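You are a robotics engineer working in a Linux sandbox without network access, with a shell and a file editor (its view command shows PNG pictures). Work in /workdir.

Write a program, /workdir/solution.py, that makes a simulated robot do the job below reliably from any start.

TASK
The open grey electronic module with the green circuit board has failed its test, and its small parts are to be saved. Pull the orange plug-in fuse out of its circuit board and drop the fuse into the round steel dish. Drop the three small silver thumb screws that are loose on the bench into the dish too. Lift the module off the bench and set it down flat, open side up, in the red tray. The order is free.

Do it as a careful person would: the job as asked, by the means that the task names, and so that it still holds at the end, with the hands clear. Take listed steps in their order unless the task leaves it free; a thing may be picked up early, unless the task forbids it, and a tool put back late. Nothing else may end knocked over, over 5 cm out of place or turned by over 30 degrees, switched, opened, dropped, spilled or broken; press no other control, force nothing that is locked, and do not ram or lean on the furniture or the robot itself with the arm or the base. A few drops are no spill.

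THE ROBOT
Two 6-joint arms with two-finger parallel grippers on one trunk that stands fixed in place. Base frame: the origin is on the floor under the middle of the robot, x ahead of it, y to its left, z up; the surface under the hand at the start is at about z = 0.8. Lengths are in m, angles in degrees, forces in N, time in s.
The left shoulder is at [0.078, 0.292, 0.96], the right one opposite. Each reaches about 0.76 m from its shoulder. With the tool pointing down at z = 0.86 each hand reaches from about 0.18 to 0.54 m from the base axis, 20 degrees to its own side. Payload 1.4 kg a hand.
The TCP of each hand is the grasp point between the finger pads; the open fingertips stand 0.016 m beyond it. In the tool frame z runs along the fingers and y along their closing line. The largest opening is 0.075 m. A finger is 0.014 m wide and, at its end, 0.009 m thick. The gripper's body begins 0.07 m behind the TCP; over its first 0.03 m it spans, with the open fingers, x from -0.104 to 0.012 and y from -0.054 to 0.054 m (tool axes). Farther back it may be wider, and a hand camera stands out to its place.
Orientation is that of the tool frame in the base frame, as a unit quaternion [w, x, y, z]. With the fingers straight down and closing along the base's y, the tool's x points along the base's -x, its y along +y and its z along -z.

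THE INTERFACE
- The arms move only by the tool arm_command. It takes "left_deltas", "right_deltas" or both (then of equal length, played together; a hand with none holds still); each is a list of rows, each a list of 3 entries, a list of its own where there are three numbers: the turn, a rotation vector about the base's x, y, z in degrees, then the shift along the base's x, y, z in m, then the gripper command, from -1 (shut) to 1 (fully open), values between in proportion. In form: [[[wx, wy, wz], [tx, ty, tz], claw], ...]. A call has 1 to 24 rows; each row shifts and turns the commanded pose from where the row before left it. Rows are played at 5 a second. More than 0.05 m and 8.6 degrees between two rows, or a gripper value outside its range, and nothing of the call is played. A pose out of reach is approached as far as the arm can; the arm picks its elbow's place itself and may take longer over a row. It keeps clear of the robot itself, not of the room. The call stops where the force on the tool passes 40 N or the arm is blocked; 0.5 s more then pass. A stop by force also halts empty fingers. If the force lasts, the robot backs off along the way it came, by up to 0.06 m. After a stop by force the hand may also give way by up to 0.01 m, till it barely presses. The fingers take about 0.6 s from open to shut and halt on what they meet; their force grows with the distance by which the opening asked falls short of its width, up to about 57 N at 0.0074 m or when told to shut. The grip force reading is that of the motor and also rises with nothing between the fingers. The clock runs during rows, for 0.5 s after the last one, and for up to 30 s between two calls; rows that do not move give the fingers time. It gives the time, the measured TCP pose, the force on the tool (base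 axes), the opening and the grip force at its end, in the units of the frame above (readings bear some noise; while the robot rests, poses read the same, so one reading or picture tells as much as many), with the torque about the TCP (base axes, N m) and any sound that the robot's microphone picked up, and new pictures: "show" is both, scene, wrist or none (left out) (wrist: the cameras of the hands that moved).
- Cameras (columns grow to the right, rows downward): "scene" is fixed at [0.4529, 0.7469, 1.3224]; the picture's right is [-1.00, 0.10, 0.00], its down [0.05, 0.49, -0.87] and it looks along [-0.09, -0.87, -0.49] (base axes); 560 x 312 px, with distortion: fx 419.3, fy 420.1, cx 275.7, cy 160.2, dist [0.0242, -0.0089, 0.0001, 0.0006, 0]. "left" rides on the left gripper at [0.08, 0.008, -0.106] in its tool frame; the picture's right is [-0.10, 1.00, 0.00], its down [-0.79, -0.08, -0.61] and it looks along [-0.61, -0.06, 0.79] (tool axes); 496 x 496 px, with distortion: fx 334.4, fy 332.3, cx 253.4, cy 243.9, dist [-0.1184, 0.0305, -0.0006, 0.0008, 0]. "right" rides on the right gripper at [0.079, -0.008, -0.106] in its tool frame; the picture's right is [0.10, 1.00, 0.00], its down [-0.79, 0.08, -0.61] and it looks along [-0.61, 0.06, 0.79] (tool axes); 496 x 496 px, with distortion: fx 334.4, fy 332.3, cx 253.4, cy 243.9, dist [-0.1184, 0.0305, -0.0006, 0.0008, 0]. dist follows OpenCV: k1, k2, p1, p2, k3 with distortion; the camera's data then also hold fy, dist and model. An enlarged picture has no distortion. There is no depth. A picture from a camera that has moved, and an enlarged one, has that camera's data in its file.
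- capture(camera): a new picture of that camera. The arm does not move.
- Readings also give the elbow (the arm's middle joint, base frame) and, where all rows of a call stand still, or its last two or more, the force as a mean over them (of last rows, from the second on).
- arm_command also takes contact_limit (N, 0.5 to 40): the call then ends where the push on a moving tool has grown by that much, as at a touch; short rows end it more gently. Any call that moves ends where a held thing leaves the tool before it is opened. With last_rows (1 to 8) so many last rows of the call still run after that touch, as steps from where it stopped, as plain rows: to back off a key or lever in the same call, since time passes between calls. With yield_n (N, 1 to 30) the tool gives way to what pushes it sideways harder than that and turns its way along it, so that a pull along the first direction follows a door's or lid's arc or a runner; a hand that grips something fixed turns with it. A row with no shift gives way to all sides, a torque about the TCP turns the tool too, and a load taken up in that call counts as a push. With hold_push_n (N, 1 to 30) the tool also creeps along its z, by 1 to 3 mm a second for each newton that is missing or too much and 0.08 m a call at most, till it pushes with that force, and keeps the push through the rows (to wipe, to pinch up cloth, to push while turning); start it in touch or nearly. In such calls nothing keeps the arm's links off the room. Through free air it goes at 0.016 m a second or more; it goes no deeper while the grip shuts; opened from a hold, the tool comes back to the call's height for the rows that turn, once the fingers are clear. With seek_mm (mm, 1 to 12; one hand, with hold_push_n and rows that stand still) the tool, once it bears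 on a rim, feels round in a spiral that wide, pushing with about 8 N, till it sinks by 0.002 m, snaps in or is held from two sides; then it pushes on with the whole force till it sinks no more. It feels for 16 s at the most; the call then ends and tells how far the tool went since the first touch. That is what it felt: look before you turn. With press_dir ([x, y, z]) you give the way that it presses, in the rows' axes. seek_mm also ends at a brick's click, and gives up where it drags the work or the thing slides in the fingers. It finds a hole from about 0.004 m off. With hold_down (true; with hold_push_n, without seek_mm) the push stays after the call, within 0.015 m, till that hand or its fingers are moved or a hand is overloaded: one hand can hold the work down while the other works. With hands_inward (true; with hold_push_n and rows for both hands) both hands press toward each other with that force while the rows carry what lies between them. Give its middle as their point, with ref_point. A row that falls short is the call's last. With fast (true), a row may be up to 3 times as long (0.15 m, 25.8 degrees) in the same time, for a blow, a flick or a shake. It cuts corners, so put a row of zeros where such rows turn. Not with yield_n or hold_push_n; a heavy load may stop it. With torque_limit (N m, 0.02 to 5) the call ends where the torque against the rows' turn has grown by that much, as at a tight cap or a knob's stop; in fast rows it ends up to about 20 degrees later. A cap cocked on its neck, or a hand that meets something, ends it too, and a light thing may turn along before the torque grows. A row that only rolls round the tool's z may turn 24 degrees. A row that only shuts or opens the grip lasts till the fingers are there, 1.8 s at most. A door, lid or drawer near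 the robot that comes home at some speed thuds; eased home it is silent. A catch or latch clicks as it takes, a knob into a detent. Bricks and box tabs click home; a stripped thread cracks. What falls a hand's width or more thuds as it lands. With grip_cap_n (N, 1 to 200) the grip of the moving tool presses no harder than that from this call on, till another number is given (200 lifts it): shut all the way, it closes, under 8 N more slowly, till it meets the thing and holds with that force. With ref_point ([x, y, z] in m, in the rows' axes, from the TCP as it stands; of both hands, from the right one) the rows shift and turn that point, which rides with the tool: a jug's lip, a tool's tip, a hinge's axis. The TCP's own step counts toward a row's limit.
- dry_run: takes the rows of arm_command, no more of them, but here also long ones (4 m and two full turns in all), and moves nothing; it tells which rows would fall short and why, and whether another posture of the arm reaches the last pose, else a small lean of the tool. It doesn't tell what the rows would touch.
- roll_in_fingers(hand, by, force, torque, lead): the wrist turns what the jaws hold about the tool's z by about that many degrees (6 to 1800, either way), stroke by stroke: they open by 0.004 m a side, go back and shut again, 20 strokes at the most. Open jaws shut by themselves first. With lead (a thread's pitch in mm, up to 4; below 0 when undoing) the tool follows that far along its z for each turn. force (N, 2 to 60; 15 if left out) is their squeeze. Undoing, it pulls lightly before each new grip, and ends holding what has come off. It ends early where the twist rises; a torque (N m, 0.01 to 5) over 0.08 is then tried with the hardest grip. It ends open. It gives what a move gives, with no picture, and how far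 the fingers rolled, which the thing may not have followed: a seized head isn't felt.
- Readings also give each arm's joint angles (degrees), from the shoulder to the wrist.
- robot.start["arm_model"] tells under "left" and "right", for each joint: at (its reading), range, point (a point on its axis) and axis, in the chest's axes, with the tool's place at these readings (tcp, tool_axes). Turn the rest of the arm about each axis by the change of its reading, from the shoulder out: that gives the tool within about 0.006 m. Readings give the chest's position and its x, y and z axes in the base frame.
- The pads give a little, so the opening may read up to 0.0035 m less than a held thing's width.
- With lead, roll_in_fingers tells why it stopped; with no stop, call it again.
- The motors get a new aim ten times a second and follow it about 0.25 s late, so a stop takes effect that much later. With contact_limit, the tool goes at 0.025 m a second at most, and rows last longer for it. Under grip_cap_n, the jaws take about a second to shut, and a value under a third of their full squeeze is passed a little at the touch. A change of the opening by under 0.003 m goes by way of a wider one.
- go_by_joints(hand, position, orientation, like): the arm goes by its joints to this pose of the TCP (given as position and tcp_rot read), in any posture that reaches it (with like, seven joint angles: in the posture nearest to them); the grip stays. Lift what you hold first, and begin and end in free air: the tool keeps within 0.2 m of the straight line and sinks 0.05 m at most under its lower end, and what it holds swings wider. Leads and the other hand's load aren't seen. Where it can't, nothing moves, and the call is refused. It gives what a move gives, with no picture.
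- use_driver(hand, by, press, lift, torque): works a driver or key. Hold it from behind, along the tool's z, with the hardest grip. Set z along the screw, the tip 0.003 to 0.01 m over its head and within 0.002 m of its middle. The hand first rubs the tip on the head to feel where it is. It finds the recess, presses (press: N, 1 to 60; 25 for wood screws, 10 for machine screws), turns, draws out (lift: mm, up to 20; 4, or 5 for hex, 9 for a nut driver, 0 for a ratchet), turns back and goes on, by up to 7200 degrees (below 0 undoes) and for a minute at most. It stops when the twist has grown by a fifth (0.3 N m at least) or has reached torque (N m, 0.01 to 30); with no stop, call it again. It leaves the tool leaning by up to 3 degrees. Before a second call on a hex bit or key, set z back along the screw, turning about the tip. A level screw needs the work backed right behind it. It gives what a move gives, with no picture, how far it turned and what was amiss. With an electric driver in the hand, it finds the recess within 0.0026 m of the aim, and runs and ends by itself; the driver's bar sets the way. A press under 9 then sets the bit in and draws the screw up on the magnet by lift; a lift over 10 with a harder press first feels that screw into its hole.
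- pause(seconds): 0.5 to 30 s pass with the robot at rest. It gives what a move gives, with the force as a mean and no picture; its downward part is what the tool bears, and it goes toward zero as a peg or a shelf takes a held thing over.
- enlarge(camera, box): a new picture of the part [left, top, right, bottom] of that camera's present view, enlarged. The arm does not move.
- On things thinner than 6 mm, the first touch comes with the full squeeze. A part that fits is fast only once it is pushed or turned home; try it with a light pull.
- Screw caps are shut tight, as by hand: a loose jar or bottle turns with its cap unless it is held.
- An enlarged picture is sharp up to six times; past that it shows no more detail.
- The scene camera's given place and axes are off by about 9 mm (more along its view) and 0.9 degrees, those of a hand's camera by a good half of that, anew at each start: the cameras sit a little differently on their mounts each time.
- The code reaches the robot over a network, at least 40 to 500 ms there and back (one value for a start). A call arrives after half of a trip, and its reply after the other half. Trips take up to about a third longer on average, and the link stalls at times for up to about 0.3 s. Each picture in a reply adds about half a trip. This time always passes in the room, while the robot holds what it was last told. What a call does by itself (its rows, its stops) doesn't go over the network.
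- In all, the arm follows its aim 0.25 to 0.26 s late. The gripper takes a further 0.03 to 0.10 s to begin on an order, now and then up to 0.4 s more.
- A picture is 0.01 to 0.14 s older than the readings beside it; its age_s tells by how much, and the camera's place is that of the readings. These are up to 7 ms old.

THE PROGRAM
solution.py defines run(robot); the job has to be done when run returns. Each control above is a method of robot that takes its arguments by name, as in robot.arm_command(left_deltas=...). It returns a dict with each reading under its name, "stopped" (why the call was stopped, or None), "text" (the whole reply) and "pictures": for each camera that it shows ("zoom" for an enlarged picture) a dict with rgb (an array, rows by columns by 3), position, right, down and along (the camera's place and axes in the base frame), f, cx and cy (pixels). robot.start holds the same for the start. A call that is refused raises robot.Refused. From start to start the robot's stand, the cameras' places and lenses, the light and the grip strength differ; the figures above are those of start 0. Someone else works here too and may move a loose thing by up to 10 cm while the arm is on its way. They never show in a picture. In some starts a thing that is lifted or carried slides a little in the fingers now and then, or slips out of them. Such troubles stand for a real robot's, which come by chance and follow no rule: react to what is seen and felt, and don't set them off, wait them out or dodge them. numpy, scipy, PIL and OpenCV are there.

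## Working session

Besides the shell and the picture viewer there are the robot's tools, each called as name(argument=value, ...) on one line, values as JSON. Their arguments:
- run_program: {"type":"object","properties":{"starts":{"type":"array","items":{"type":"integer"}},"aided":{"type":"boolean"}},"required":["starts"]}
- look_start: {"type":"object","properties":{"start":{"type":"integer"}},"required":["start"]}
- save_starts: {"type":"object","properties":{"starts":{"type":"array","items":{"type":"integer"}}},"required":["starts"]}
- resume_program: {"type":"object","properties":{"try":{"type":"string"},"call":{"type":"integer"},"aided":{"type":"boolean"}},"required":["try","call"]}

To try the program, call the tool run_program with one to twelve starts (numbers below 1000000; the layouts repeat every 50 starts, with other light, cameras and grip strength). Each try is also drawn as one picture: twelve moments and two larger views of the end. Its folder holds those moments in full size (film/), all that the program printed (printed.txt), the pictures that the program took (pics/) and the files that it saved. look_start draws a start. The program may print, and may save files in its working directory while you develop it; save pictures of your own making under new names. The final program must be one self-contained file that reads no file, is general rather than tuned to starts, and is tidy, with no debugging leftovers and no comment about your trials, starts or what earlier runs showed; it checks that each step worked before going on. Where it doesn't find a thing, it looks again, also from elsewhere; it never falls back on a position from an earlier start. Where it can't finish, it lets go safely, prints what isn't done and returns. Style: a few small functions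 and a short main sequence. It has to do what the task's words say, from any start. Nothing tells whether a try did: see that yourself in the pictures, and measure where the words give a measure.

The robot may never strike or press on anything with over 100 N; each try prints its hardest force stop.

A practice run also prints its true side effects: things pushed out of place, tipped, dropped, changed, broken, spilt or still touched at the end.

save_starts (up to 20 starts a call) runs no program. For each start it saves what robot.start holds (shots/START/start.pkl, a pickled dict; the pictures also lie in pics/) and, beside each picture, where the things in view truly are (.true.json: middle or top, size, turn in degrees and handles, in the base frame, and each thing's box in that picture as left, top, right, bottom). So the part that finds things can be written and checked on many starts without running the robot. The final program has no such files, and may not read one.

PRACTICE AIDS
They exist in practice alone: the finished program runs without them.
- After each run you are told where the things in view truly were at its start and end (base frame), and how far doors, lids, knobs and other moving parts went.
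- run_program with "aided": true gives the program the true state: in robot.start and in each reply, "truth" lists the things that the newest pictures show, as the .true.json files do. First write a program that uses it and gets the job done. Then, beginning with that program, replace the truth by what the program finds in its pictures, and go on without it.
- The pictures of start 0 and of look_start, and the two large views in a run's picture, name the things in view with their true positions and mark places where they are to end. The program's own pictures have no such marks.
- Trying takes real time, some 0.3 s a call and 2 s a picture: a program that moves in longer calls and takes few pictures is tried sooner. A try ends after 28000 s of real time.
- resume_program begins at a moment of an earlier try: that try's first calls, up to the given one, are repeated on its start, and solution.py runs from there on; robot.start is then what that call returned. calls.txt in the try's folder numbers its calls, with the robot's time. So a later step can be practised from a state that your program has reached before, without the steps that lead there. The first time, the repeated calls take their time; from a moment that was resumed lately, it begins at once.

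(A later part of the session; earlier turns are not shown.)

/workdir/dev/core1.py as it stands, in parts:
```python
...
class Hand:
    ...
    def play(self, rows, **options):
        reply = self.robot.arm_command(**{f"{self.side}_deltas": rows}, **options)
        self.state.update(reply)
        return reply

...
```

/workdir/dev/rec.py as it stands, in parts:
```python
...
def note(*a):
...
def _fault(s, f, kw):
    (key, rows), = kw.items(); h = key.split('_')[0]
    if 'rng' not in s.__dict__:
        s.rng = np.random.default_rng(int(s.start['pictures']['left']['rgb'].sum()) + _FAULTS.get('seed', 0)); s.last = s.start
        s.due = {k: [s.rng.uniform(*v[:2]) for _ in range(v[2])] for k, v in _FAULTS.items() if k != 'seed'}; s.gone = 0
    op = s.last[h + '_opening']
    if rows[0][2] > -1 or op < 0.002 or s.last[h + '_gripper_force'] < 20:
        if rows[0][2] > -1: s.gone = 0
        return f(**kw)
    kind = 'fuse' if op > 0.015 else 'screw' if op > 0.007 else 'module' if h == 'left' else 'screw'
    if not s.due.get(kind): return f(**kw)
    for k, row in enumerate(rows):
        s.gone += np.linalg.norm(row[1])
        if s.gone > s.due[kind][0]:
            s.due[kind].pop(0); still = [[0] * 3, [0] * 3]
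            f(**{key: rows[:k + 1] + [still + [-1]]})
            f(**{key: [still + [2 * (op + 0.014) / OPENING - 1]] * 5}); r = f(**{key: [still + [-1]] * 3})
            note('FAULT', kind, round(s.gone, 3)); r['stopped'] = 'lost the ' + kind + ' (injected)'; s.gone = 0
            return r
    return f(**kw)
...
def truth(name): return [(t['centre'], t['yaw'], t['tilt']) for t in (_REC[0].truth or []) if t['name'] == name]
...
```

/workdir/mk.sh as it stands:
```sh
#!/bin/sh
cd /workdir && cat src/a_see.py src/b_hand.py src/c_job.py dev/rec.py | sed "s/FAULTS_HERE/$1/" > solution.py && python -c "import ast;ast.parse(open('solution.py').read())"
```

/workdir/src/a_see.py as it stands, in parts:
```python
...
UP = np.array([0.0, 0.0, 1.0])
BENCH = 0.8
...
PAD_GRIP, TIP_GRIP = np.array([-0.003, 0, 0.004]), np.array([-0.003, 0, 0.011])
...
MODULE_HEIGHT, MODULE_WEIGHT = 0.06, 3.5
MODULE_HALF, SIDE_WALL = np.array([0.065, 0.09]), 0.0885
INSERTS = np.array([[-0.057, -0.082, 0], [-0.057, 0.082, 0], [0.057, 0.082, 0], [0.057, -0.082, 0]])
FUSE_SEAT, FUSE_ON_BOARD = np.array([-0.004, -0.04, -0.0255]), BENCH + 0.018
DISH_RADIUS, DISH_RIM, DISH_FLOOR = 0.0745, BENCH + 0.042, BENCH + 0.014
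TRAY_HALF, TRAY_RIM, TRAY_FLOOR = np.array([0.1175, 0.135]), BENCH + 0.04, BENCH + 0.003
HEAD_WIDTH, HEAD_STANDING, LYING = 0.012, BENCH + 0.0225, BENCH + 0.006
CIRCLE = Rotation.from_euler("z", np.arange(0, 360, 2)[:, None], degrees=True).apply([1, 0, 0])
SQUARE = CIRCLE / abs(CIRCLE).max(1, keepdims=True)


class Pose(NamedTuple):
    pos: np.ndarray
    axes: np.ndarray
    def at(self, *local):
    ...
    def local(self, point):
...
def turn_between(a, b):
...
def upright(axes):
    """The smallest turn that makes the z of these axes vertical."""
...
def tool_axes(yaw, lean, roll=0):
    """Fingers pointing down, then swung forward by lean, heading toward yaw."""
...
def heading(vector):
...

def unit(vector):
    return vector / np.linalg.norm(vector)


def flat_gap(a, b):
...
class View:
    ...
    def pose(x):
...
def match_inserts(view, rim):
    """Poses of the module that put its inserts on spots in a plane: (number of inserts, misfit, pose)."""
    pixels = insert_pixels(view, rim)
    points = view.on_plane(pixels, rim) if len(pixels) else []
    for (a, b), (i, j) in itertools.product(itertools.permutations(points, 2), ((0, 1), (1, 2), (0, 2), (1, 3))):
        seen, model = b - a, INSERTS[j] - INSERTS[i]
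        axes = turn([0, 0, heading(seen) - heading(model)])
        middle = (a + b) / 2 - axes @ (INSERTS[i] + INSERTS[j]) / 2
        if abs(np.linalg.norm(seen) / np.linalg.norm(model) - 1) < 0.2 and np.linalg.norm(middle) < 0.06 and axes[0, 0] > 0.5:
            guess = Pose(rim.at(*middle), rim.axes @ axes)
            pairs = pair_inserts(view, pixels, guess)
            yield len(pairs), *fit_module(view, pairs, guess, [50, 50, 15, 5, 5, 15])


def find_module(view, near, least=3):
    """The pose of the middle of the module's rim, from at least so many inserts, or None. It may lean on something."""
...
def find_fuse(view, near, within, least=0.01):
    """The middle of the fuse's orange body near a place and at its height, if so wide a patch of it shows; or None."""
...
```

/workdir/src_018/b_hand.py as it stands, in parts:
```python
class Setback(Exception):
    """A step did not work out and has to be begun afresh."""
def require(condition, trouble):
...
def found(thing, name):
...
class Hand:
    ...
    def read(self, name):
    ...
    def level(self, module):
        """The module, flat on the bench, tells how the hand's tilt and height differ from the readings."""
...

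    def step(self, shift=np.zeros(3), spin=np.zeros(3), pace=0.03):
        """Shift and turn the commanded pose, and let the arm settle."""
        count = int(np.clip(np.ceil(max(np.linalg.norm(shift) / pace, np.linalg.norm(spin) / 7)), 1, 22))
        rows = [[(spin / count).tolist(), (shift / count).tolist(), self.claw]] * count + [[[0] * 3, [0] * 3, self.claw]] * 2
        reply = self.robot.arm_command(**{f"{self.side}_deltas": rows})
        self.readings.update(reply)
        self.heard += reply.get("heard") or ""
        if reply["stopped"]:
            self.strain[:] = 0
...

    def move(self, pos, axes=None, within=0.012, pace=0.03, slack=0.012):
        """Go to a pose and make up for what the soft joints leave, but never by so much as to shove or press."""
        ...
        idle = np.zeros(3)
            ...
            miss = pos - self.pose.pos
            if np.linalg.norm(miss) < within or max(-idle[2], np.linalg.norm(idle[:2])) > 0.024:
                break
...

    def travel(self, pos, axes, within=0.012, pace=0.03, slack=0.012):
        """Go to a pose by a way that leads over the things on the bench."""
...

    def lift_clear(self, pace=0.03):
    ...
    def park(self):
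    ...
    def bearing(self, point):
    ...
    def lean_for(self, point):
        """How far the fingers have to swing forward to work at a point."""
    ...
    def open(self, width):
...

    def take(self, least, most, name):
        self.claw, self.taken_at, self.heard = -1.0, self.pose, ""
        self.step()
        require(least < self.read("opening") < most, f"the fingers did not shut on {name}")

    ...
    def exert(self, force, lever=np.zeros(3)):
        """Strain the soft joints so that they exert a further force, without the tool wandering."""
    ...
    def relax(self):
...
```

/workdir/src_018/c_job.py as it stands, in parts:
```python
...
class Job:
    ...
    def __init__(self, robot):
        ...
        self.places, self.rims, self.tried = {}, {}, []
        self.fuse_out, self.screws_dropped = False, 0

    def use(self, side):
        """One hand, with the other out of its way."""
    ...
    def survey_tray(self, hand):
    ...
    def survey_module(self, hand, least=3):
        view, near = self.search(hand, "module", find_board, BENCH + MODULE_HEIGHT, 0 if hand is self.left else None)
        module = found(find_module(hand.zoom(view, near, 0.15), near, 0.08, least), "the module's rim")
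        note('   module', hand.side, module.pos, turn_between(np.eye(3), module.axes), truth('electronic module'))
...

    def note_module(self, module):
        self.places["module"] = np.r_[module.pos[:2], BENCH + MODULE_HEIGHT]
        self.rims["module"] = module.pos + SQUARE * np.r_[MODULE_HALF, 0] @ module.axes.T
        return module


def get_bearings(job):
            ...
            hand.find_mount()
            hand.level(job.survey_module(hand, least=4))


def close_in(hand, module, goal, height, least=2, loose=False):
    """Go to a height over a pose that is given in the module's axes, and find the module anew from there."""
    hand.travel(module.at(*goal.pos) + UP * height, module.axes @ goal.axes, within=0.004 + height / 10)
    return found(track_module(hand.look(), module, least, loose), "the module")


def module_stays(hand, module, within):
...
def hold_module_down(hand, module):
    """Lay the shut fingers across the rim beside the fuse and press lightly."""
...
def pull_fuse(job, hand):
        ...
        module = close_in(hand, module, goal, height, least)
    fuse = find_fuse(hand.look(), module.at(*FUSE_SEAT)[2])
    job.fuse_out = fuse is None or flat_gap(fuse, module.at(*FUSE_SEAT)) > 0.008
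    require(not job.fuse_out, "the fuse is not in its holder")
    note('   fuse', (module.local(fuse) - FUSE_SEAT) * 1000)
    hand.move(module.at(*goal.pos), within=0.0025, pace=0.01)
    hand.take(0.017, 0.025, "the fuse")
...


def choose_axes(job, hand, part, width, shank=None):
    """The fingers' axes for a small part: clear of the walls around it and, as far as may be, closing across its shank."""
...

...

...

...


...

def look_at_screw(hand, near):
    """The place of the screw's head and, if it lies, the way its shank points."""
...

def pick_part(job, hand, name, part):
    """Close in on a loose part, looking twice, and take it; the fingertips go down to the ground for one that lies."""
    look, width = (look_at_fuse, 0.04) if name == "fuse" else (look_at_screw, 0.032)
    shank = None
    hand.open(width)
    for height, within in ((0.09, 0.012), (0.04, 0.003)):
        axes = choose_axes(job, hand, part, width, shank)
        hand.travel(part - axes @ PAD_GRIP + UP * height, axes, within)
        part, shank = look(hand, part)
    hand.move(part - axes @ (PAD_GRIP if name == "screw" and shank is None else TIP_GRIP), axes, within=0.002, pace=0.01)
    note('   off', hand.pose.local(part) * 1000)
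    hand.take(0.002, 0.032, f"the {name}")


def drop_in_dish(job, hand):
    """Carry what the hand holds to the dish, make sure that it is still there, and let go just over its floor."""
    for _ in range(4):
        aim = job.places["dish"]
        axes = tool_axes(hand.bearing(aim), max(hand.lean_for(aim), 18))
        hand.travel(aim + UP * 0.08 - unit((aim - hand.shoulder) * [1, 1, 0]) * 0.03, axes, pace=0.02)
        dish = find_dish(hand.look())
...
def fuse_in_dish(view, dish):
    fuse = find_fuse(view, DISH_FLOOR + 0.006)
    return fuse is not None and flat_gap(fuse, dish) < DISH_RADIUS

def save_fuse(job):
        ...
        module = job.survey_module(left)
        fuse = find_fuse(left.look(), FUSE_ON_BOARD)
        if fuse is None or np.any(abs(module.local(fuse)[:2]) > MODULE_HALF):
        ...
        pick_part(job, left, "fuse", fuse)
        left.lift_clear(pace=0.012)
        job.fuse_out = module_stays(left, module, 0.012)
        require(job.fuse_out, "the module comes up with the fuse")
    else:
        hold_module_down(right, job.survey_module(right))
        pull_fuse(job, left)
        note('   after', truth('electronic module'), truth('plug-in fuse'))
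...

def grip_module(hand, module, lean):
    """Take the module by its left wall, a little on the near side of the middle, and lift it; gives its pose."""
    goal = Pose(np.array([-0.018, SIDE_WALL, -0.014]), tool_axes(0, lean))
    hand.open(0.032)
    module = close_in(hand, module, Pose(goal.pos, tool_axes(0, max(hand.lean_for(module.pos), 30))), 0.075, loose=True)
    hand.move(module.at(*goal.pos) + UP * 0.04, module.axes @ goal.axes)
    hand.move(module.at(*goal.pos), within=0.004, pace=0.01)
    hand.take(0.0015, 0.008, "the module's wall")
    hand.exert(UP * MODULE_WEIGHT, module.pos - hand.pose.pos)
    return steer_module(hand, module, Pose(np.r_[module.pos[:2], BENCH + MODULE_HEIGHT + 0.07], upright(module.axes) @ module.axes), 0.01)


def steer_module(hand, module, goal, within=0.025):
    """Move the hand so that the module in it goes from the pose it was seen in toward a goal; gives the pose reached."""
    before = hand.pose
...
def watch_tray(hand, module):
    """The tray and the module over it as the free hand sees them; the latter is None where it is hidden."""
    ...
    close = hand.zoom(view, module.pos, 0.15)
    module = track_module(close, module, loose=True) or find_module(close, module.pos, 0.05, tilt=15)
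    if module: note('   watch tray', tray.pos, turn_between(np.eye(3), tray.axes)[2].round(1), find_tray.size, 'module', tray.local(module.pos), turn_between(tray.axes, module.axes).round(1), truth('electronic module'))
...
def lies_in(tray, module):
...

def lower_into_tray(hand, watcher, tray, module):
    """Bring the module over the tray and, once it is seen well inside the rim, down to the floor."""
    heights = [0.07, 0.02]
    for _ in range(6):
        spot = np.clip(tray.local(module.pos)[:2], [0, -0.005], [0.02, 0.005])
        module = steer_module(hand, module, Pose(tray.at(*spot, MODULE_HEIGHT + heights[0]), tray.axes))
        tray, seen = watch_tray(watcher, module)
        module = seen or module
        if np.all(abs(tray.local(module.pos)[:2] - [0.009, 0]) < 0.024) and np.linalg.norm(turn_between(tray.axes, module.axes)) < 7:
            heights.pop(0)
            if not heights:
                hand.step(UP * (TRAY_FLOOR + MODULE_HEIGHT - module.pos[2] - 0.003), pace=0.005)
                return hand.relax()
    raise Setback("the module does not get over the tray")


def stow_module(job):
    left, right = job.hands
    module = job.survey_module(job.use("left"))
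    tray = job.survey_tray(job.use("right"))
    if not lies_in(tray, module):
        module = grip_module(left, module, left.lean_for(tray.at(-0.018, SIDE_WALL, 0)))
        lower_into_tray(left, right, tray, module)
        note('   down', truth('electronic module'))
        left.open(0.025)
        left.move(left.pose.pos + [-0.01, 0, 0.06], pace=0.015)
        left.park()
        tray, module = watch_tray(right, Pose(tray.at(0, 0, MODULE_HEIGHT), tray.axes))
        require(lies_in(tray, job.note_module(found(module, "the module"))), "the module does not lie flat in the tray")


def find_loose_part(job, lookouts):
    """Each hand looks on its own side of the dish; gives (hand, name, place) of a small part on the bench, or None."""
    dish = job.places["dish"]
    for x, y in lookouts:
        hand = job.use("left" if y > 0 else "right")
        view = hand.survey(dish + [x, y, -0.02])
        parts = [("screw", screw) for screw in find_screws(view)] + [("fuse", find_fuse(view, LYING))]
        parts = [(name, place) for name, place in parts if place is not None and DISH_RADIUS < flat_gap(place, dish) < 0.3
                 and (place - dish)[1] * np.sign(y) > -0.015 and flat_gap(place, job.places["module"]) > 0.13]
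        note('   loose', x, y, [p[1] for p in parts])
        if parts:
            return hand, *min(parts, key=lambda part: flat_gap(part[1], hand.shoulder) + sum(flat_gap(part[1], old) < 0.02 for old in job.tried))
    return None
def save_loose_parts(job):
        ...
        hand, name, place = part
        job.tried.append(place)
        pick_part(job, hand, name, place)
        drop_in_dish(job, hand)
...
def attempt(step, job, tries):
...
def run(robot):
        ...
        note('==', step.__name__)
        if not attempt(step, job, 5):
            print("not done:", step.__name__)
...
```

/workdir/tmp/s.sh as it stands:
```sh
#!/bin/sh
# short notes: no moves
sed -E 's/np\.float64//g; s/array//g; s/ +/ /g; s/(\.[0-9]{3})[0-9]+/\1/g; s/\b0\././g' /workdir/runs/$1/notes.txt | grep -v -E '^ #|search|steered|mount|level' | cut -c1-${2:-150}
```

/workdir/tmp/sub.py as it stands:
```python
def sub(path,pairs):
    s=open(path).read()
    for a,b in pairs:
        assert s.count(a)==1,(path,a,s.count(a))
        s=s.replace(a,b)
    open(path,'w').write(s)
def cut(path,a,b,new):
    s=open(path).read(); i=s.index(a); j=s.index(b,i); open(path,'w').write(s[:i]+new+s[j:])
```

```bash
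cd /workdir && cat > tmp/e2.py <<'E'
import sys; sys.path.insert(0,'tmp')
from sub import *
A,B,C='src/a_see.py','src/b_hand.py','src/c_job.py'
sub(A,[
('''SQUARE = CIRCLE / abs(CIRCLE).max(1, keepdims=True)
''','''SQUARE = CIRCLE / abs(CIRCLE).max(1, keepdims=True)
BOARD_PARTS = [([-0.004, -0.04, -0.04], [0.008, 0.0135]), ([0.034, -0.047, -0.033], [0.004, 0.011]), ([-0.045, -0.03, -0.04], [0.004, 0.023]),
               ([-0.045, 0.023, -0.04], [0.004, 0.03]), *((insert, [0.006, 0.006]) for insert in INSERTS)]
MODULE_EDGES = np.vstack([SQUARE * np.r_[MODULE_HALF, 0], *(top + SQUARE[::6] * np.r_[half, 0] for top, half in BOARD_PARTS)])
'''),
])
sub(B,[
('''    def step(self, shift=np.zeros(3), spin=np.zeros(3), pace=0.03):''','''    def step(self, shift=np.zeros(3), spin=np.zeros(3), pace=0.03, **options):'''),
('''_deltas": rows})''','''_deltas": rows}, **options)'''),
('''or max(-idle[2], np.linalg.norm(idle[:2])) > 0.024:''','''or max(-idle[2], np.linalg.norm(idle[:2])) > 0.024 or self.read("wrist_force")[2] > 12:'''),
('''    def travel(self''','''    def touch_down(self, pos):
        """Sink to a place in short steps, but no farther than to a light touch."""
        for _ in range(8):
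            miss = pos - self.pose.pos
            if np.linalg.norm(miss) < 0.002 or self.read("wrist_force")[2] > 6.5:
                return
            self.step(np.maximum(miss, -0.01), pace=0.005)

    def travel(self'''),
('''    def take(self, least, most, name):
        self.claw, self.taken_at, self.heard = -1.0, self.pose, ""
        self.step()''','''    def take(self, least, most, name, force=200):
        self.claw, self.taken_at, self.heard = -1.0, self.pose, ""
        self.step(grip_cap_n=force)'''),
])
sub(C,[
('''self.fuse_out, self.screws_dropped = False, 0''','''self.first_stand, self.fuse_out, self.screws_dropped = None, False, 0'''),
('''near, 0.08, least), "the module's rim")''','''near, least), "the module's rim")'''),
('''module.pos + SQUARE * np.r_[MODULE_HALF, 0] @ module.axes.T''','''module.pos + MODULE_EDGES @ module.axes.T'''),
('''    hand.travel(module.at(*goal.pos) + UP * height, module.axes''','''    hand.travel(module.at(*goal.pos + UP * height), module.axes'''),
('''    fuse = find_fuse(hand.look(), module.at(*FUSE_SEAT)[2])
    job.fuse_out = fuse is None or flat_gap(fuse, module.at(*FUSE_SEAT)) > 0.008
    require(not job.fuse_out, "the fuse is not in its holder")
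    note('   fuse', (module.local(fuse) - FUSE_SEAT) * 1000)
''','''    job.fuse_out = find_fuse(hand.look(), module.at(*FUSE_SEAT), 0.008) is None
    require(not job.fuse_out, "the fuse is not in its holder")
'''),
('''    fuse = find_fuse(view, DISH_FLOOR + 0.006)
    return fuse is not None and flat_gap(fuse, dish) < DISH_RADIUS''','''    return find_fuse(view, np.r_[dish[:2], DISH_FLOOR + 0.006], DISH_RADIUS) is not None'''),
('''        fuse = find_fuse(left.look(), FUSE_ON_BOARD)''','''        fuse = find_fuse(left.look(), np.r_[module.pos[:2], FUSE_ON_BOARD], 0.11)'''),
('''        left.lift_clear(pace=0.012)
        job.fuse_out = module_stays(left, module, 0.012)''','''        left.move(left.pose.pos + UP * 0.04, pace=0.01)
        job.fuse_out = module_stays(left, module, 0.012)'''),
('''        hold_module_down(right, job.survey_module(right))
''','''        job.first_stand = job.survey_module(right)
        hold_module_down(right, job.first_stand)
'''),
(''' or find_module(close, module.pos, 0.05, tilt=15)''',''' or find_module(close, module.pos)'''),
('''[("fuse", find_fuse(view, LYING))]''','''[("fuse", find_fuse(view, np.r_[dish[:2], LYING], 0.3))]'''),
('''sum(flat_gap(part[1], old) < 0.02 for old in job.tried)''','''sum(flat_gap(part[1], old.pos) < 0.02 for old in job.tried)'''),
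('''        job.tried.append(place)
''',''),
])
cut(C,"def choose_axes(","def look_at_screw(",'''def choose_axes(hand, part, width, shank, rims, tried):
    """The fingers' axes for a small part: clear of what stands around it, across its shank, and not as tried in vain."""
    edges = np.vstack(list(rims.values())) - part
    walls = np.vstack([edges, edges * [1, 1, 0]])
    freedom = np.interp(flat_gap(part, hand.shoulder), [0.42, 0.56], [90, 30])
    vain = [heading(old.axes[:, 1]) - 90 for old in tried if flat_gap(old.pos, part) < 0.012]

    def cost(yaw):
        x, y, z = abs(walls @ tool_axes(yaw, hand.lean_for(part))).T
        room = np.maximum(x - 0.008, y - width / 2 - 0.009 - 0.4 * np.maximum(z - 0.02, 0))
        askew = 0 if shank is None else crossing(yaw, heading(shank))
        again = sum(max(40 - crossing(yaw, old), 0) for old in vain)
        return abs(yaw - hand.bearing(part)) / 2 + max(askew - 15, 0) + 3 * again + 2000 * np.maximum(0.004 - room, 0).sum()

    return tool_axes(min(hand.bearing(part) + np.linspace(-freedom, freedom, 25), key=cost), hand.lean_for(part))


def look_at_fuse(hand, near):
    """The fuse's place, taken anew unless a wall hides part of it."""
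    fuse = find_fuse(hand.look(), near, 0.03, least=0.018)
    note('   loose fuse', near, fuse, truth('plug-in fuse'))
    return near if fuse is None else fuse, None


''')
cut(C,"def pick_part(","def drop_in_dish(",'''def pick_part(job, hand, name, part):
    """Close in on a loose part, looking twice, and take it; one that lies is taken gently, with the fingertips."""
    look, width = (look_at_fuse, 0.036) if name == "fuse" else (look_at_screw, 0.032)
    shank, tried = None, job.tried
    hand.open(width)
    for height, within in ((0.09, 0.012), (0.04, 0.003)):
        axes = choose_axes(hand, part, width, shank, job.rims, tried)
        job.tried = tried + [Pose(part, axes)]
        hand.travel(part - axes @ PAD_GRIP + UP * height, axes, within)
        part, shank = look(hand, part)
    stands = name == "screw" and shank is None
    if stands:
        hand.move(part - axes @ PAD_GRIP, axes, within=0.002, pace=0.01)
    else:
        hand.touch_down(part - axes @ TIP_GRIP)
    note('   off', hand.pose.local(part) * 1000, heading(axes[:, 1]) - 90)
    hand.take(0.002, 0.032, f"the {name}", force=200 if stands else 15)


''')
cut(C,"def grip_module(","def steer_module(",'''def grip_module(hand, module, lean):
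    """Take the module by its left wall, a little on the near side of the middle, and lift it; gives its pose."""
    goal = Pose(np.array([-0.018, SIDE_WALL, -0.014]), tool_axes(0, lean))
    viewpoint = Pose(goal.pos, tool_axes(0, min(lean, max(hand.lean_for(module.pos), 30))))
    hand.open(0.032)
    module = close_in(hand, module, viewpoint, 0.075, least=1, loose=True)
    hand.move(module.at(*goal.pos + UP * 0.04), module.axes @ goal.axes)
    hand.move(module.at(*goal.pos), within=0.004, pace=0.01)
    hand.take(0.0015, 0.008, "the module's wall")
    hand.exert(UP * MODULE_WEIGHT, module.pos - hand.pose.pos)
    return steer_module(hand, module, Pose(np.r_[module.pos[:2], BENCH + MODULE_HEIGHT + 0.07], upright(module.axes) @ module.axes), 0.01)


''')
cut(C,"def lower_into_tray(","def find_loose_part(",'''def lower_into_tray(hand, watcher, tray, module):
    """Bring the module over the tray and, once it is seen well inside the rim, down near the floor; gives its pose."""
    heights = [0.07, 0.02]
    for _ in range(6):
        spot = np.clip(tray.local(module.pos)[:2], [0, -0.005], [0.02, 0.005])
        module = steer_module(hand, module, Pose(tray.at(*spot, MODULE_HEIGHT + heights[0]), tray.axes))
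        tray, seen = watch_tray(watcher, module)
        module = seen or module
        if np.all(abs(tray.local(module.pos)[:2] - [0.009, 0]) < 0.024) and np.linalg.norm(turn_between(tray.axes, module.axes)) < 7:
            heights.pop(0)
            if not heights:
                return module
    raise Setback("the module does not get over the tray")


def set_down(hand, module, ground):
    hand.step(UP * (ground + MODULE_HEIGHT - module.pos[2] - 0.003), pace=0.005)
    hand.relax()
    note('   down', truth('electronic module'))
    hand.open(0.025)
    hand.move(hand.pose.pos + [-0.01, 0, 0.06], pace=0.015)


def put_module_back(job, hand, module):
    """Stand a module whose far side has come to rest on a rim flat on the bench again; gives its pose."""
    module = grip_module(hand, module, 22)
    for height in (0.07, 0.02):
        module = steer_module(hand, module, Pose(job.first_stand.pos + UP * height, job.first_stand.axes))
    set_down(hand, module, BENCH - 0.005)
    return job.survey_module(hand)


def stow_module(job):
    left, right = job.hands
    module = job.survey_module(job.use("left"))
    if module.axes[2, 0] > np.sin(np.radians(6)):
        module = put_module_back(job, left, module)
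    tray = job.survey_tray(job.use("right"))
    module = grip_module(left, module, left.lean_for(tray.at(-0.018, SIDE_WALL, 0)))
    set_down(left, lower_into_tray(left, right, tray, module), TRAY_FLOOR)
    left.park()
    tray, module = watch_tray(right, Pose(tray.at(0, 0, MODULE_HEIGHT), tray.axes))
    require(lies_in(tray, job.note_module(found(module, "the module"))), "the module does not lie flat in the tray")


''')
sub(A,[('''def unit(vector):''','''def crossing(a, b):
    """The angle between two lines with these headings."""
    return abs((a - b + 90) % 180 - 90)


def unit(vector):''')])
sub(C,[("attempt(step, job, 5)","attempt(step, job, 7)")])
sub('dev/rec.py',[("(key, rows), = kw.items(); h","(key, rows), *_ = kw.items(); h"),("_gripper_force'] < 20","_gripper_force'] < 8"),
("kind = 'fuse' if op > 0.015 else 'screw' if op > 0.007 else 'module' if h == 'left' else 'screw'","kind = 'module' if op < 0.006 and h == 'left' else 'fuse' if h == 'left' else 'screw'")])
E
python tmp/e2.py && grep -h -A1 'search right module' runs/01[6-8]_*/notes.txt | grep -v '#' | head -0; python - <<'E'
import re,glob,numpy as np
d={'left':[],'right':[]}
for f in glob.glob('/workdir/runs/01[5-8]_*/notes.txt'):
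    last=None
    for l in open(f):
        m=re.match(r'   search (\w+) module \[.*?\] \[(.*?)\]',l)
        if m: last=np.array(m[2].split(),float)
        m=re.match(r'   module (\w+) \[(.*?)\]',l)
        if m: d[m[1]].append((np.array(m[2].split(),float)-last)[:2])
for k,v in d.items():
    v=np.array(v); print(k,len(v),v.mean(0).round(3),np.linalg.norm(v,axis=1).max())
E
./mk.sh "fuse=(0.03,0.13,1), module=(0.15,0.33,1), screw=(0.12,0.24,1)"
```

```text
left 158 [ 0.008 -0.014] 0.0371974461488957
right 89 [ 0.003 -0.013] 0.06342751768751477
```

```bash
cd /workdir && cat > tmp/e3.py <<'E'
import sys; sys.path.insert(0,'tmp')
from sub import *
A,B,C='src/a_see.py','src/b_hand.py','src/c_job.py'
sub(A,[("np.linalg.norm(middle) < 0.06","np.linalg.norm(middle) < 0.08")])
sub(C,[('''        job.first_stand = job.survey_module(right)
        hold_module_down(right, job.first_stand)
''','''        hold_module_down(right, job.survey_module(right))
'''),
('''            hand.level(job.survey_module(hand, least=4))
''','''            hand.level(job.survey_module(hand, least=4))
    job.first_stand = job.places["module"]
'''),
("Pose(job.first_stand.pos + UP * height, job.first_stand.axes)","Pose(job.first_stand + UP * height, upright(module.axes) @ module.axes)"),
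])
E
python tmp/e3.py; ./mk.sh "fuse=(0.03,0.13,1), module=(0.15,0.28,1), screw=(0.12,0.24,1)"
```

```text
(no output)
```

run_program(starts=[30,31,32,33,34,35], aided=true)

```text
start 30: the program ran to its end; ended at 379 s after 267 calls; force stops 0; side effects: none; picture: runs/019_start30/film.png
truly, at the start (base frame, m): electronic module middle [0.438, 0.12, 0.83], turned -90.0 degrees; plug-in fuse middle [0.446, 0.08, 0.828], turned -90.0 degrees; steel parts dish middle [0.43, -0.09, 0.821], turned -90.0 degrees; lid thumb screw middle [0.38, -0.22, 0.813], turned -90.0 degrees; lid thumb screw middle [0.46, -0.23, 0.813], turned -90.0 degrees; lid thumb screw middle [0.54, -0.21, 0.813], turned -90.0 degrees; reject tray middle [0.68, 0.02, 0.82], turned -90.0 degrees; left bench drawer middle [0.42, -0.2, 0.675], slid to 0.0 (shut 0.0, open 0.36)
truly, at the end (base frame, m): electronic module middle [0.684, 0.025, 0.834], turned -90.0 degrees; plug-in fuse middle [0.443, -0.101, 0.825], turned -60.0 degrees; steel parts dish middle [0.425, -0.087, 0.821], turned -81.0 degrees; lid thumb screw middle [0.415, -0.094, 0.825], turned 114.0 degrees; lid thumb screw middle [0.403, -0.12, 0.82], turned -41.0 degrees; lid thumb screw middle [0.406, -0.092, 0.82], turned -144.0 degrees; reject tray middle [0.68, 0.02, 0.82], turned -90.0 degrees; left bench drawer middle [0.42, -0.2, 0.675], slid to 0.0 (shut 0.0, open 0.36)
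truly, parts that move: left bench drawer slides from 0 (shut) to 360 (open) mm: 0 at the start, 0 to 0 on the way, 0 at the end; contact pins slides from 0 (shut) to 2 (open) mm: -0 at the start, -0 to -0 on the way, -0 at the end; bench scale tare button slides from 0 (shut) to 2 (open) mm: -0 at the start, -0 to -0 on the way, -0 at the end
save_fuse: the left arm lost the fuse (injected)
stow_module: the left arm lost the module (injected)
save_loose_parts: the right arm lost the screw (injected)

start 31: the program ran to its end; ended at 388 s after 253 calls; force stops 0; side effects: none; picture: runs/019_start31/film.png
truly, at the start (base frame, m): electronic module middle [0.438, 0.22, 0.83], turned -90.0 degrees; plug-in fuse middle [0.446, 0.18, 0.828], turned -90.0 degrees; steel parts dish middle [0.43, 0.01, 0.821], turned -90.0 degrees; lid thumb screw middle [0.38, -0.12, 0.813], turned -90.0 degrees; lid thumb screw middle [0.46, -0.13, 0.813], turned -90.0 degrees; lid thumb screw middle [0.54, -0.11, 0.813], turned -90.0 degrees; reject tray middle [0.68, 0.12, 0.82], turned -90.0 degrees; left bench drawer middle [0.42, -0.1, 0.675], slid to 0.0 (shut 0.0, open 0.36); red nest clamp middle [0.66, -0.529, 1.022], turned to 95.0 degrees (shut -2.0, open 95.0)
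truly, at the end (base frame, m): electronic module middle [0.672, 0.125, 0.834], turned -89.0 degrees; plug-in fuse middle [0.436, 0.003, 0.819], turned -123.0 degrees; steel parts dish middle [0.43, 0.01, 0.821], turned -90.0 degrees; lid thumb screw middle [0.404, 0.034, 0.82], turned 22.0 degrees; lid thumb screw middle [0.432, 0.015, 0.83], turned -40.0 degrees; lid thumb screw middle [0.45, 0.018, 0.827], turned -66.0 degrees; reject tray middle [0.68, 0.12, 0.82], turned -90.0 degrees; left bench drawer middle [0.42, -0.1, 0.675], slid to 0.0 (shut 0.0, open 0.36); red nest clamp middle [0.66, -0.529, 1.022], turned to 95.0 degrees (shut -2.0, open 95.0)
truly, parts that move: left bench drawer slides from 0 (shut) to 360 (open) mm: 0 at the start, 0 to 0 on the way, 0 at the end; red nest clamp turns from -2 (shut) to 95 (open) degrees: 95 at the start, 95 to 95 on the way, 95 at the end; bench scale tare button slides from 0 (shut) to 2 (open) mm: -0 at the start, -0 to -0 on the way, -0 at the end
save_fuse: the left arm lost the fuse (injected)
save_fuse: the fingers did not shut on the fuse
stow_module: the left arm lost the module (injected)
save_loose_parts: the right arm lost the screw (injected)

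start 32: the program ran to its end; ended at 893 s after 535 calls; force stops 0; side effects: none; picture: runs/019_start32/film.png
truly, at the start (base frame, m): electronic module middle [0.488, 0.17, 0.83], turned -90.0 degrees; plug-in fuse middle [0.496, 0.13, 0.828], turned -90.0 degrees; steel parts dish middle [0.48, -0.04, 0.821], turned -90.0 degrees; lid thumb screw middle [0.43, -0.17, 0.813], turned -90.0 degrees; lid thumb screw middle [0.51, -0.18, 0.813], turned -90.0 degrees; lid thumb screw middle [0.59, -0.16, 0.813], turned -90.0 degrees; reject tray middle [0.73, 0.07, 0.82], turned -90.0 degrees; left bench drawer middle [0.47, -0.15, 0.675], slid to 0.0 (shut 0.0, open 0.36)
truly, at the end (base frame, m): electronic module middle [0.69, 0.105, 0.834], turned -90.0 degrees; plug-in fuse middle [0.698, 0.065, 0.833], turned -90.0 degrees; steel parts dish middle [0.48, -0.04, 0.821], turned -90.0 degrees; lid thumb screw middle [0.522, -0.008, 0.824], turned -171.0 degrees; lid thumb screw middle [0.495, -0.038, 0.82], turned -70.0 degrees; lid thumb screw middle [0.428, -0.037, 0.82], turned 177.0 degrees; reject tray middle [0.727, 0.064, 0.82], turned -90.0 degrees; left bench drawer middle [0.47, -0.15, 0.675], slid to 0.0 (shut 0.0, open 0.36)
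truly, parts that move: left bench drawer slides from 0 (shut) to 360 (open) mm: 0 at the start, 0 to 0 on the way, 0 at the end; contact pins slides from 0 (shut) to 2 (open) mm: -0 at the start, -0 to -0 on the way, -0 at the end; bench scale tare button slides from 0 (shut) to 2 (open) mm: -0 at the start, -0 to -0 on the way, -0 at the end; red nest clamp turns from -2 (shut) to 95 (open) degrees: 95 at the start, 95 to 95 on the way, 95 at the end
save_fuse: the left arm lost the fuse (injected)
save_fuse: the fingers did not shut on the fuse
save_fuse: the left arm stopped in row 6 (left hand): the held thing left the tool; the commanded pose is now 
save_fuse: the fingers did not shut on the fuse
save_fuse: the fingers did not shut on the fuse
save_fuse: the fingers did not shut on the fuse
save_fuse: the left arm stopped in row 3 (left hand): the held thing left the tool; the commanded pose is now 
letting go: the left hand did not get to its place
not done: save_fuse
stow_module: the fingers did not shut on the module's wall
stow_module: the fingers did not shut on the module's wall
stow_module: the fingers did not shut on the module's wall
stow_module: the fingers did not shut on the module's wall
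stow_module: the left arm lost the module (injected)
stow_module: the module is not to be seen
stow_module: the left arm stopped in row 6 (left hand): the arm was blocked (hand on something outside); the c
not done: stow_module
save_loose_parts: the right arm lost the screw (injected)
save_loose_parts: the fuse is neither in the dish nor on the bench
save_loose_parts: the fuse is neither in the dish nor on the bench
save_loose_parts: the fuse is neither in the dish nor on the bench
save_loose_parts: the fuse is neither in the dish nor on the bench
save_loose_parts: the fuse is neither in the dish nor on the bench
save_loose_parts: the fuse is neither in the dish nor on the bench
not done: save_loose_parts

start 33: the program ran to its end; ended at 670 s after 433 calls; force stops 0; side effects: none; picture: runs/019_start33/film.png
truly, at the start (base frame, m): electronic module middle [0.388, 0.17, 0.83], turned -90.0 degrees; plug-in fuse middle [0.396, 0.13, 0.828], turned -90.0 degrees; steel parts dish middle [0.38, -0.04, 0.821], turned -90.0 degrees; lid thumb screw middle [0.33, -0.17, 0.813], turned -90.0 degrees; lid thumb screw middle [0.41, -0.18, 0.813], turned -90.0 degrees; lid thumb screw middle [0.49, -0.16, 0.813], turned -90.0 degrees; reject tray middle [0.63, 0.07, 0.82], turned -90.0 degrees; ink pad middle [0.81, -0.215, 0.808], turned -90.0 degrees
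truly, at the end (base frame, m): electronic module middle [0.623, 0.075, 0.834], turned -89.0 degrees; plug-in fuse middle [0.597, 0.004, 0.819], turned 1.0 degrees; steel parts dish middle [0.379, -0.041, 0.821], turned -89.0 degrees; lid thumb screw middle [0.363, -0.065, 0.819], turned -68.0 degrees; lid thumb screw middle [0.382, -0.036, 0.82], turned -47.0 degrees; lid thumb screw middle [0.383, -0.056, 0.829], turned 29.0 degrees; reject tray middle [0.63, 0.07, 0.82], turned -90.0 degrees; red nest clamp middle [0.61, -0.579, 1.022], turned to 95.0 degrees (shut -2.0, open 95.0)
truly, parts that move: left bench drawer slides from 0 (shut) to 360 (open) mm: 0 at the start, 0 to 0 on the way, 0 at the end; red nest clamp turns from -2 (shut) to 95 (open) degrees: 95 at the start, 95 to 95 on the way, 95 at the end; contact pins slides from 0 (shut) to 2 (open) mm: -0 at the start, -0 to -0 on the way, -0 at the end; bench scale tare button slides from 0 (shut) to 2 (open) mm: -0 at the start, -0 to -0 on the way, -0 at the end
save_fuse: the left arm lost the fuse (injected)
save_fuse: the fingers did not shut on the fuse
save_fuse: the fingers did not shut on the fuse
save_fuse: the left hand did not get to its place
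save_fuse: the fingers did not shut on the fuse
save_fuse: the fingers did not shut on the fuse
save_fuse: the fingers did not shut on the fuse
not done: save_fuse
stow_module: the left arm lost the module (injected)
save_loose_parts: the right arm lost the screw (injected)
save_loose_parts: the fuse is neither in the dish nor on the bench
save_loose_parts: the fuse is neither in the dish nor on the bench
save_loose_parts: the fuse is neither in the dish nor on the bench
save_loose_parts: the fuse is neither in the dish nor on the bench
save_loose_parts: the fuse is neither in the dish nor on the bench
save_loose_parts: the fuse is neither in the dish nor on the bench
not done: save_loose_parts

start 34: the program ran to its end; ended at 369 s after 219 calls; force stops 0; side effects: none; picture: runs/019_start34/film.png
truly, at the start (base frame, m): electronic module middle [0.438, 0.17, 0.83], turned -90.0 degrees; plug-in fuse middle [0.446, 0.13, 0.828], turned -90.0 degrees; steel parts dish middle [0.43, -0.04, 0.821], turned -90.0 degrees; lid thumb screw middle [0.38, -0.17, 0.813], turned -90.0 degrees; lid thumb screw middle [0.46, -0.18, 0.813], turned -90.0 degrees; lid thumb screw middle [0.54, -0.16, 0.813], turned -90.0 degrees; reject tray middle [0.68, 0.07, 0.82], turned -90.0 degrees; left bench drawer middle [0.42, -0.15, 0.675], slid to 0.0 (shut 0.0, open 0.36)
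truly, at the end (base frame, m): electronic module middle [0.673, 0.075, 0.834], turned -90.0 degrees; plug-in fuse middle [0.446, -0.061, 0.825], turned -56.0 degrees; steel parts dish middle [0.43, -0.04, 0.821], turned -90.0 degrees; lid thumb screw middle [0.394, -0.038, 0.82], turned 5.0 degrees; lid thumb screw middle [0.405, -0.078, 0.82], turned -79.0 degrees; lid thumb screw middle [0.452, -0.021, 0.827], turned -5.0 degrees; reject tray middle [0.68, 0.07, 0.82], turned -90.0 degrees; left bench drawer middle [0.42, -0.15, 0.675], slid to 0.0 (shut 0.0, open 0.36)
truly, parts that move: left bench drawer slides from 0 (shut) to 360 (open) mm: 0 at the start, 0 to 0 on the way, 0 at the end; contact pins slides from 0 (shut) to 2 (open) mm: -0 at the start, -0 to -0 on the way, -0 at the end; bench scale tare button slides from 0 (shut) to 2 (open) mm: -0 at the start, -0 to -0 on the way, -0 at the end
save_fuse: the left arm lost the fuse (injected)
stow_module: the left arm lost the module (injected)
save_loose_parts: the right arm lost the screw (injected)

start 35: the program ran to its end; ended at 777 s after 500 calls; force stops 0; side effects: module doesn't lie flat; picture: runs/019_start35/film.png
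truly, at the start (base frame, m): electronic module middle [0.438, 0.22, 0.83], turned -90.0 degrees; plug-in fuse middle [0.446, 0.18, 0.828], turned -90.0 degrees; steel parts dish middle [0.43, 0.01, 0.821], turned -90.0 degrees; lid thumb screw middle [0.38, -0.12, 0.813], turned -90.0 degrees; lid thumb screw middle [0.46, -0.13, 0.813], turned -90.0 degrees; lid thumb screw middle [0.54, -0.11, 0.813], turned -90.0 degrees; reject tray middle [0.68, 0.12, 0.82], turned -90.0 degrees; left bench drawer middle [0.42, -0.1, 0.675], slid to 0.0 (shut 0.0, open 0.36); red nest clamp middle [0.66, -0.529, 1.022], turned to 95.0 degrees (shut -2.0, open 95.0)
truly, at the end (base frame, m): electronic module middle [0.623, 0.159, 0.855], turned -90.0 degrees; plug-in fuse middle [0.676, 0.088, 0.829], turned -180.0 degrees; steel parts dish middle [0.43, 0.01, 0.821], turned -90.0 degrees; lid thumb screw middle [0.444, 0.012, 0.819], turned -121.0 degrees; lid thumb screw middle [0.453, 0.0, 0.819], turned 131.0 degrees; lid thumb screw middle [0.446, 0.006, 0.824], turned -79.0 degrees; reject tray middle [0.681, 0.121, 0.82], turned -90.0 degrees; red nest clamp middle [0.66, -0.529, 1.022], turned to 95.0 degrees (shut -2.0, open 95.0); left bench drawer middle [0.42, -0.1, 0.675], slid to 0.0 (shut 0.0, open 0.36)
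truly, parts that move: left bench drawer slides from 0 (shut) to 360 (open) mm: 0 at the start, 0 to 0 on the way, 0 at the end; red nest clamp turns from -2 (shut) to 95 (open) degrees: 95 at the start, 95 to 95 on the way, 95 at the end; contact pins slides from 0 (shut) to 2 (open) mm: -0 at the start, -0 to -0 on the way, -0 at the end; bench scale tare button slides from 0 (shut) to 2 (open) mm: -0 at the start, -0 to -0 on the way, -0 at the end
save_fuse: the left arm lost the fuse (injected)
save_fuse: the fingers did not shut on the fuse
save_fuse: the fingers did not shut on the fuse
save_fuse: the left hand did not get to its place
save_fuse: the fingers did not shut on the fuse
save_fuse: the fingers did not shut on the fuse
save_fuse: the fingers did not shut on the fuse
not done: save_fuse
stow_module: the left arm lost the module (injected)
stow_module: the module is not to be seen
stow_module: the module is not to be seen
stow_module: the module is not to be seen
stow_module: the module is not to be seen
stow_module: the module is not to be seen
stow_module: the module is not to be seen
not done: stow_module
save_loose_parts: the right arm lost the screw (injected)
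save_loose_parts: the left hand did not get to its place
save_loose_parts: the fuse is neither in the dish nor on the bench
save_loose_parts: the fuse is neither in the dish nor on the bench
save_loose_parts: the fuse is neither in the dish nor on the bench
save_loose_parts: the fuse is neither in the dish nor on the bench
save_loose_parts: the fuse is neither in the dish nor on the bench
not done: save_loose_parts
```

```bash
cd /workdir && for s in 32 33 35; do echo "-- $s"; sh tmp/s.sh 019_start$s 150 | sed -n '/FAULT fuse/,/== save_loose/p' | grep -v -E 'track|watch' | cut -c1-125 | head -48; done
```

```text
-- 32
FAULT fuse .056
SETBACK the left arm lost the fuse (injected)
 module left [.507 .169 .860] [.193 .049 .256] [([.488, .17, .83], -90.0, 0)]
 loose fuse [.514 .125 .818 ] [.514 .125 .818 ] [([.496, .13, .829], -90.0, 0)]
 loose fuse [.514 .125 .818 ] [.518 .119 .818 ] [([.496, .13, .829], -90.0, 0)]
 off [10.622 .180 16.375] -21.061
SETBACK the fingers did not shut on the fuse
 module left [.527 .159 .861 ] [ .175 .232 -4.914] [([.507, .161, .83], -95.0, 0)]
 loose fuse [.531 .115 .818 ] [.529 .113 .818 ] [([.512, .12, .829], -92.0, 0)]
 loose fuse [.529 .113 .818 ] [.536 .105 .818 ] [([.512, .12, .829], -92.0, 0)]
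 off [ 7.494 -4.073 17.809] -26.111
SETBACK the left arm stopped in row 6 (left hand): the held thing left the tool; the commanded pose is now the measured one
 module left [.526 .153 .861 ] [ .202 .266 -10.712] [([.507, .156, .83], -101.0, 0)]
 loose fuse [.525 .111 .818 ] [.525 .111 .818 ] [([.507, .116, .829], -100.0, 0)]
 loose fuse [.525 .111 .818 ] [.534 .108 .818 ] [([.507, .116, .829], -100.0, 0)]
 off [ .998 .000 14.615] -8.370
SETBACK the fingers did not shut on the fuse
 module left [.527 .152 .861] [ .124 .036 -10.571] [([.507, .156, .83], -101.0, 0)]
 loose fuse [.526 .110 .818 ] [.515 .098 .818 ] [([.507, .115, .829], -100.0, 0)]
 loose fuse [.515 .098 .818 ] [.514 .091 .818 ] [([.507, .115, .829], -100.0, 0)]
 off [ 5.544 -1.446 41.751] -75.783
SETBACK the fingers did not shut on the fuse
 module left [.521 .147 .860] [ .149 .322 -13.801 ] [([.502, .152, .83], -104.0, 0)]
 loose fuse [.517 .106 .818 ] [.514 .100 .818 ] [([.499, .111, .829], -106.0, 0)]
 loose fuse [.514 .100 .818 ] [.518 .092 .818 ] [([.499, .111, .829], -106.0, 0)]
 off [ 4.235 -.908 23.749] -38.003
SETBACK the fingers did not shut on the fuse
 module left [.540 .138 .861] [ .136 .136 -21.813] [([.521, .144, .83], -112.0, 0)]
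 loose fuse [.533 .098 .818 ] [.531 .095 .818 ] [([.513, .104, .829], -112.0, 0)]
 loose fuse [.531 .095 .818 ] [.537 .086 .818 ] [([.513, .104, .829], -112.0, 0)]
 off [ 6.090 -.659 12.069] -31.752
SETBACK the left arm stopped in row 3 (left hand): the held thing left the tool; the commanded pose is now the measured one
== stow_module
 module left [.544 .140 .861] [ .080 .072 -17.505] [([.525, .145, .83], -108.0, 0)]
SETBACK the fingers did not shut on the module's wall
 module left [.542 .143 .861] [ .057 .284 -19.637] [([.523, .148, .83], -110.0, 0)]
SETBACK the fingers did not shut on the module's wall
 module left [.539 .146 .861] [ .067 -.002 -22.218] [([.52, .152, .83], -113.0, 0)]
SETBACK the fingers did not shut on the module's wall
 module left [.537 .147 .860] [ .235 -.048 -24.274] [([.518, .154, .83], -115.0, 0)]
SETBACK the fingers did not shut on the module's wall
 module left [.535 .15 .860] [ .107 .053 -25.932] [([.516, .156, .83], -116.0, 0)]
FAULT module .277
SETBACK the left arm lost the module (injected)
 module left [.732 .097 .876] [ .029 6.355 -8.063] [([.706, .099, .843], -99.0, 7)]
SETBACK the module is not to be seen
 module left [.718 .11 .867] [-.444 -.016 2.667] [([.696, .11, .834], -88.0, 0)]
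SETBACK the left arm stopped in row 6 (left hand): the arm was blocked (hand on something outside); the commanded pose is now
-- 33
FAULT fuse .12
SETBACK the left arm lost the fuse (injected)
 module left [.406 .169 .859] [-.355 .268 1.548 ] [([.388, .169, .83], -90.0, 0)]
 loose fuse [.389 .102 .818 ] [.379 .100 .818 ] [([.382, .099, .815], -1.0, 90)]
 loose fuse [.379 .100 .818 ] [.380 .102 .818 ] [([.382, .099, .815], -1.0, 90)]
 off [ 9.535 -.042 43.627 ] -99.508
SETBACK the fingers did not shut on the fuse
 module left [.409 .167 .860] [-.083 .276 3.272] [([.391, .166, .83], -88.0, 0)]
 loose fuse [.394 .100 .818 ] [.385 .097 .818 ] [([.387, .096, .815], 1.0, 90)]
 loose fuse [.385 .097 .818 ] [.386 .101 .818 ] [([.387, .096, .814], 1.0, 90)]
 off [10.191 -1.39 43.278] -99.405
SETBACK the fingers did not shut on the fuse
 module left [.406 .167 .86 ] [-.018 .287 2.263] [([.388, .167, .83], -90.0, 0)]
 loose fuse [.390 .1 .818 ] [.380 .097 .818 ] [([.383, .096, .815], .0, 90)]
SETBACK the left hand did not get to its place
 module left [.416 .156 .860] [.011 .24 4.620] [([.397, .154, .83], -87.0, 0)]
 loose fuse [.402 .089 .818 ] [.392 .085 .818 ] [([.395, .085, .815], 2.0, 90)]
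 loose fuse [.392 .085 .818 ] [.392 .085 .818 ] [([.395, .085, .815], 2.0, 90)]
 off [ 7.308 -2.812 43.362] -92.832
SETBACK the fingers did not shut on the fuse
 module left [.416 .155 .860] [.032 .082 4.912] [([.397, .154, .83], -87.0, 0)]
 loose fuse [.402 .087 .818 ] [.392 .084 .818 ] [([.395, .084, .815], 3.0, 90)]
 loose fuse [.392 .084 .818 ] [.392 .084 .818 ] [([.395, .084, .815], 3.0, 90)]
 off [ 7.128 -2.430 43.422] -92.924
SETBACK the fingers did not shut on the fuse
 module left [.414 .151 .859] [.089 .090 3.899] [([.395, .15, .83], -88.0, 0)]
 loose fuse [.399 .084 .818 ] [.388 .084 .818 ] [([.392, .081, .815], 2.0, 90)]
 loose fuse [.388 .084 .818 ] [.408 .074 .818 ] [([.401, .072, .814], 2.0, 90)]
 off [-11.697 -7.223 55.273] 4.238
SETBACK the fingers did not shut on the fuse
== stow_module
 module left [.422 .139 .86 ] [-.212 .202 5.009] [([.403, .137, .83], -87.0, 0)]
FAULT module .193
SETBACK the left arm lost the module (injected)
 module left [.471 .121 .882] [ .174 -25.365 1.835] [([.464, .118, .85], -90.0, 26)]
 down [([.384, .165, .83], -89.0, 0)]
 module left [.402 .167 .860] [-.106 .142 2.980] [([.384, .165, .83], -89.0, 0)]
 down [([.623, .075, .834], -89.0, 0)]
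== save_loose_parts
-- 35
FAULT fuse .089
SETBACK the left arm lost the fuse (injected)
 module left [.455 .216 .859] [-.198 -.049 -1.588] [([.438, .22, .83], -90.0, 0)]
 loose fuse [.434 .150 .818 ] [.429 .146 .818 ] [([.43, .154, .824], 88.0, 180)]
 loose fuse [.429 .146 .818 ] [.425 .146 .818 ] [([.43, .154, .824], 88.0, 180)]
 off [ 4.063 -5.574 46.883] -105.107
SETBACK the fingers did not shut on the fuse
 module left [.456 .212 .86 ] [-.191 .138 -.759] [([.439, .215, .83], -89.0, 0)]
 loose fuse [.437 .145 .818 ] [.431 .141 .818 ] [([.432, .149, .824], 89.0, 180)]
 loose fuse [.431 .141 .818 ] [.429 .140 .818 ] [([.432, .149, .824], 89.0, 180)]
 off [ 4.942 -2.869 46.660] -90.633
SETBACK the fingers did not shut on the fuse
 module left [.456 .211 .859] [-.161 .277 -.977] [([.439, .215, .83], -89.0, 0)]
 loose fuse [.436 .145 .818 ] [.430 .140 .818 ] [([.431, .149, .824], 89.0, 180)]
SETBACK the left hand did not get to its place
 module left [.470 .199 .859] [-.217 -.061 3.406 ] [([.453, .202, .83], -85.0, 0)]
 loose fuse [.453 .131 .818 ] [.446 .128 .818 ] [([.448, .137, .824], 93.0, 180)]
 loose fuse [.446 .128 .818 ] [.444 .129 .818 ] [([.448, .137, .824], 93.0, 180)]
 off [ 5.591 -4.063 47.243] -97.751
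SETBACK the fingers did not shut on the fuse
 module left [.471 .195 .860] [-.167 .070 4.432] [([.454, .198, .83], -84.0, 0)]
 loose fuse [.455 .128 .818 ] [.449 .124 .818 ] [([.45, .133, .824], 94.0, 180)]
 loose fuse [.449 .124 .818 ] [.447 .123 .818 ] [([.45, .133, .824], 94.0, 180)]
 off [ 4.262 -3.921 46.854] -96.622
SETBACK the fingers did not shut on the fuse
 module left [.473 .192 .860] [-.417 .188 5.549] [([.456, .194, .83], -83.0, 0)]
 loose fuse [.459 .124 .818 ] [.453 .120 .818 ] [([.454, .129, .824], 96.0, 180)]
 loose fuse [.453 .120 .818 ] [.453 .120 .818 ] [([.454, .129, .824], 96.0, 180)]
 off [ 6.430 -1.637 46.905] -81.019
SETBACK the fingers did not shut on the fuse
== stow_module
 module left [.469 .188 .860] [-.272 .256 2.793] [([.452, .191, .83], -86.0, 0)]
FAULT module .266
SETBACK the left arm lost the module (injected)
SETBACK the module is not to be seen
SETBACK the module is not to be seen
SETBACK the module is not to be seen
SETBACK the module is not to be seen
SETBACK the module is not to be seen
SETBACK the module is not to be seen
== save_loose_parts
```

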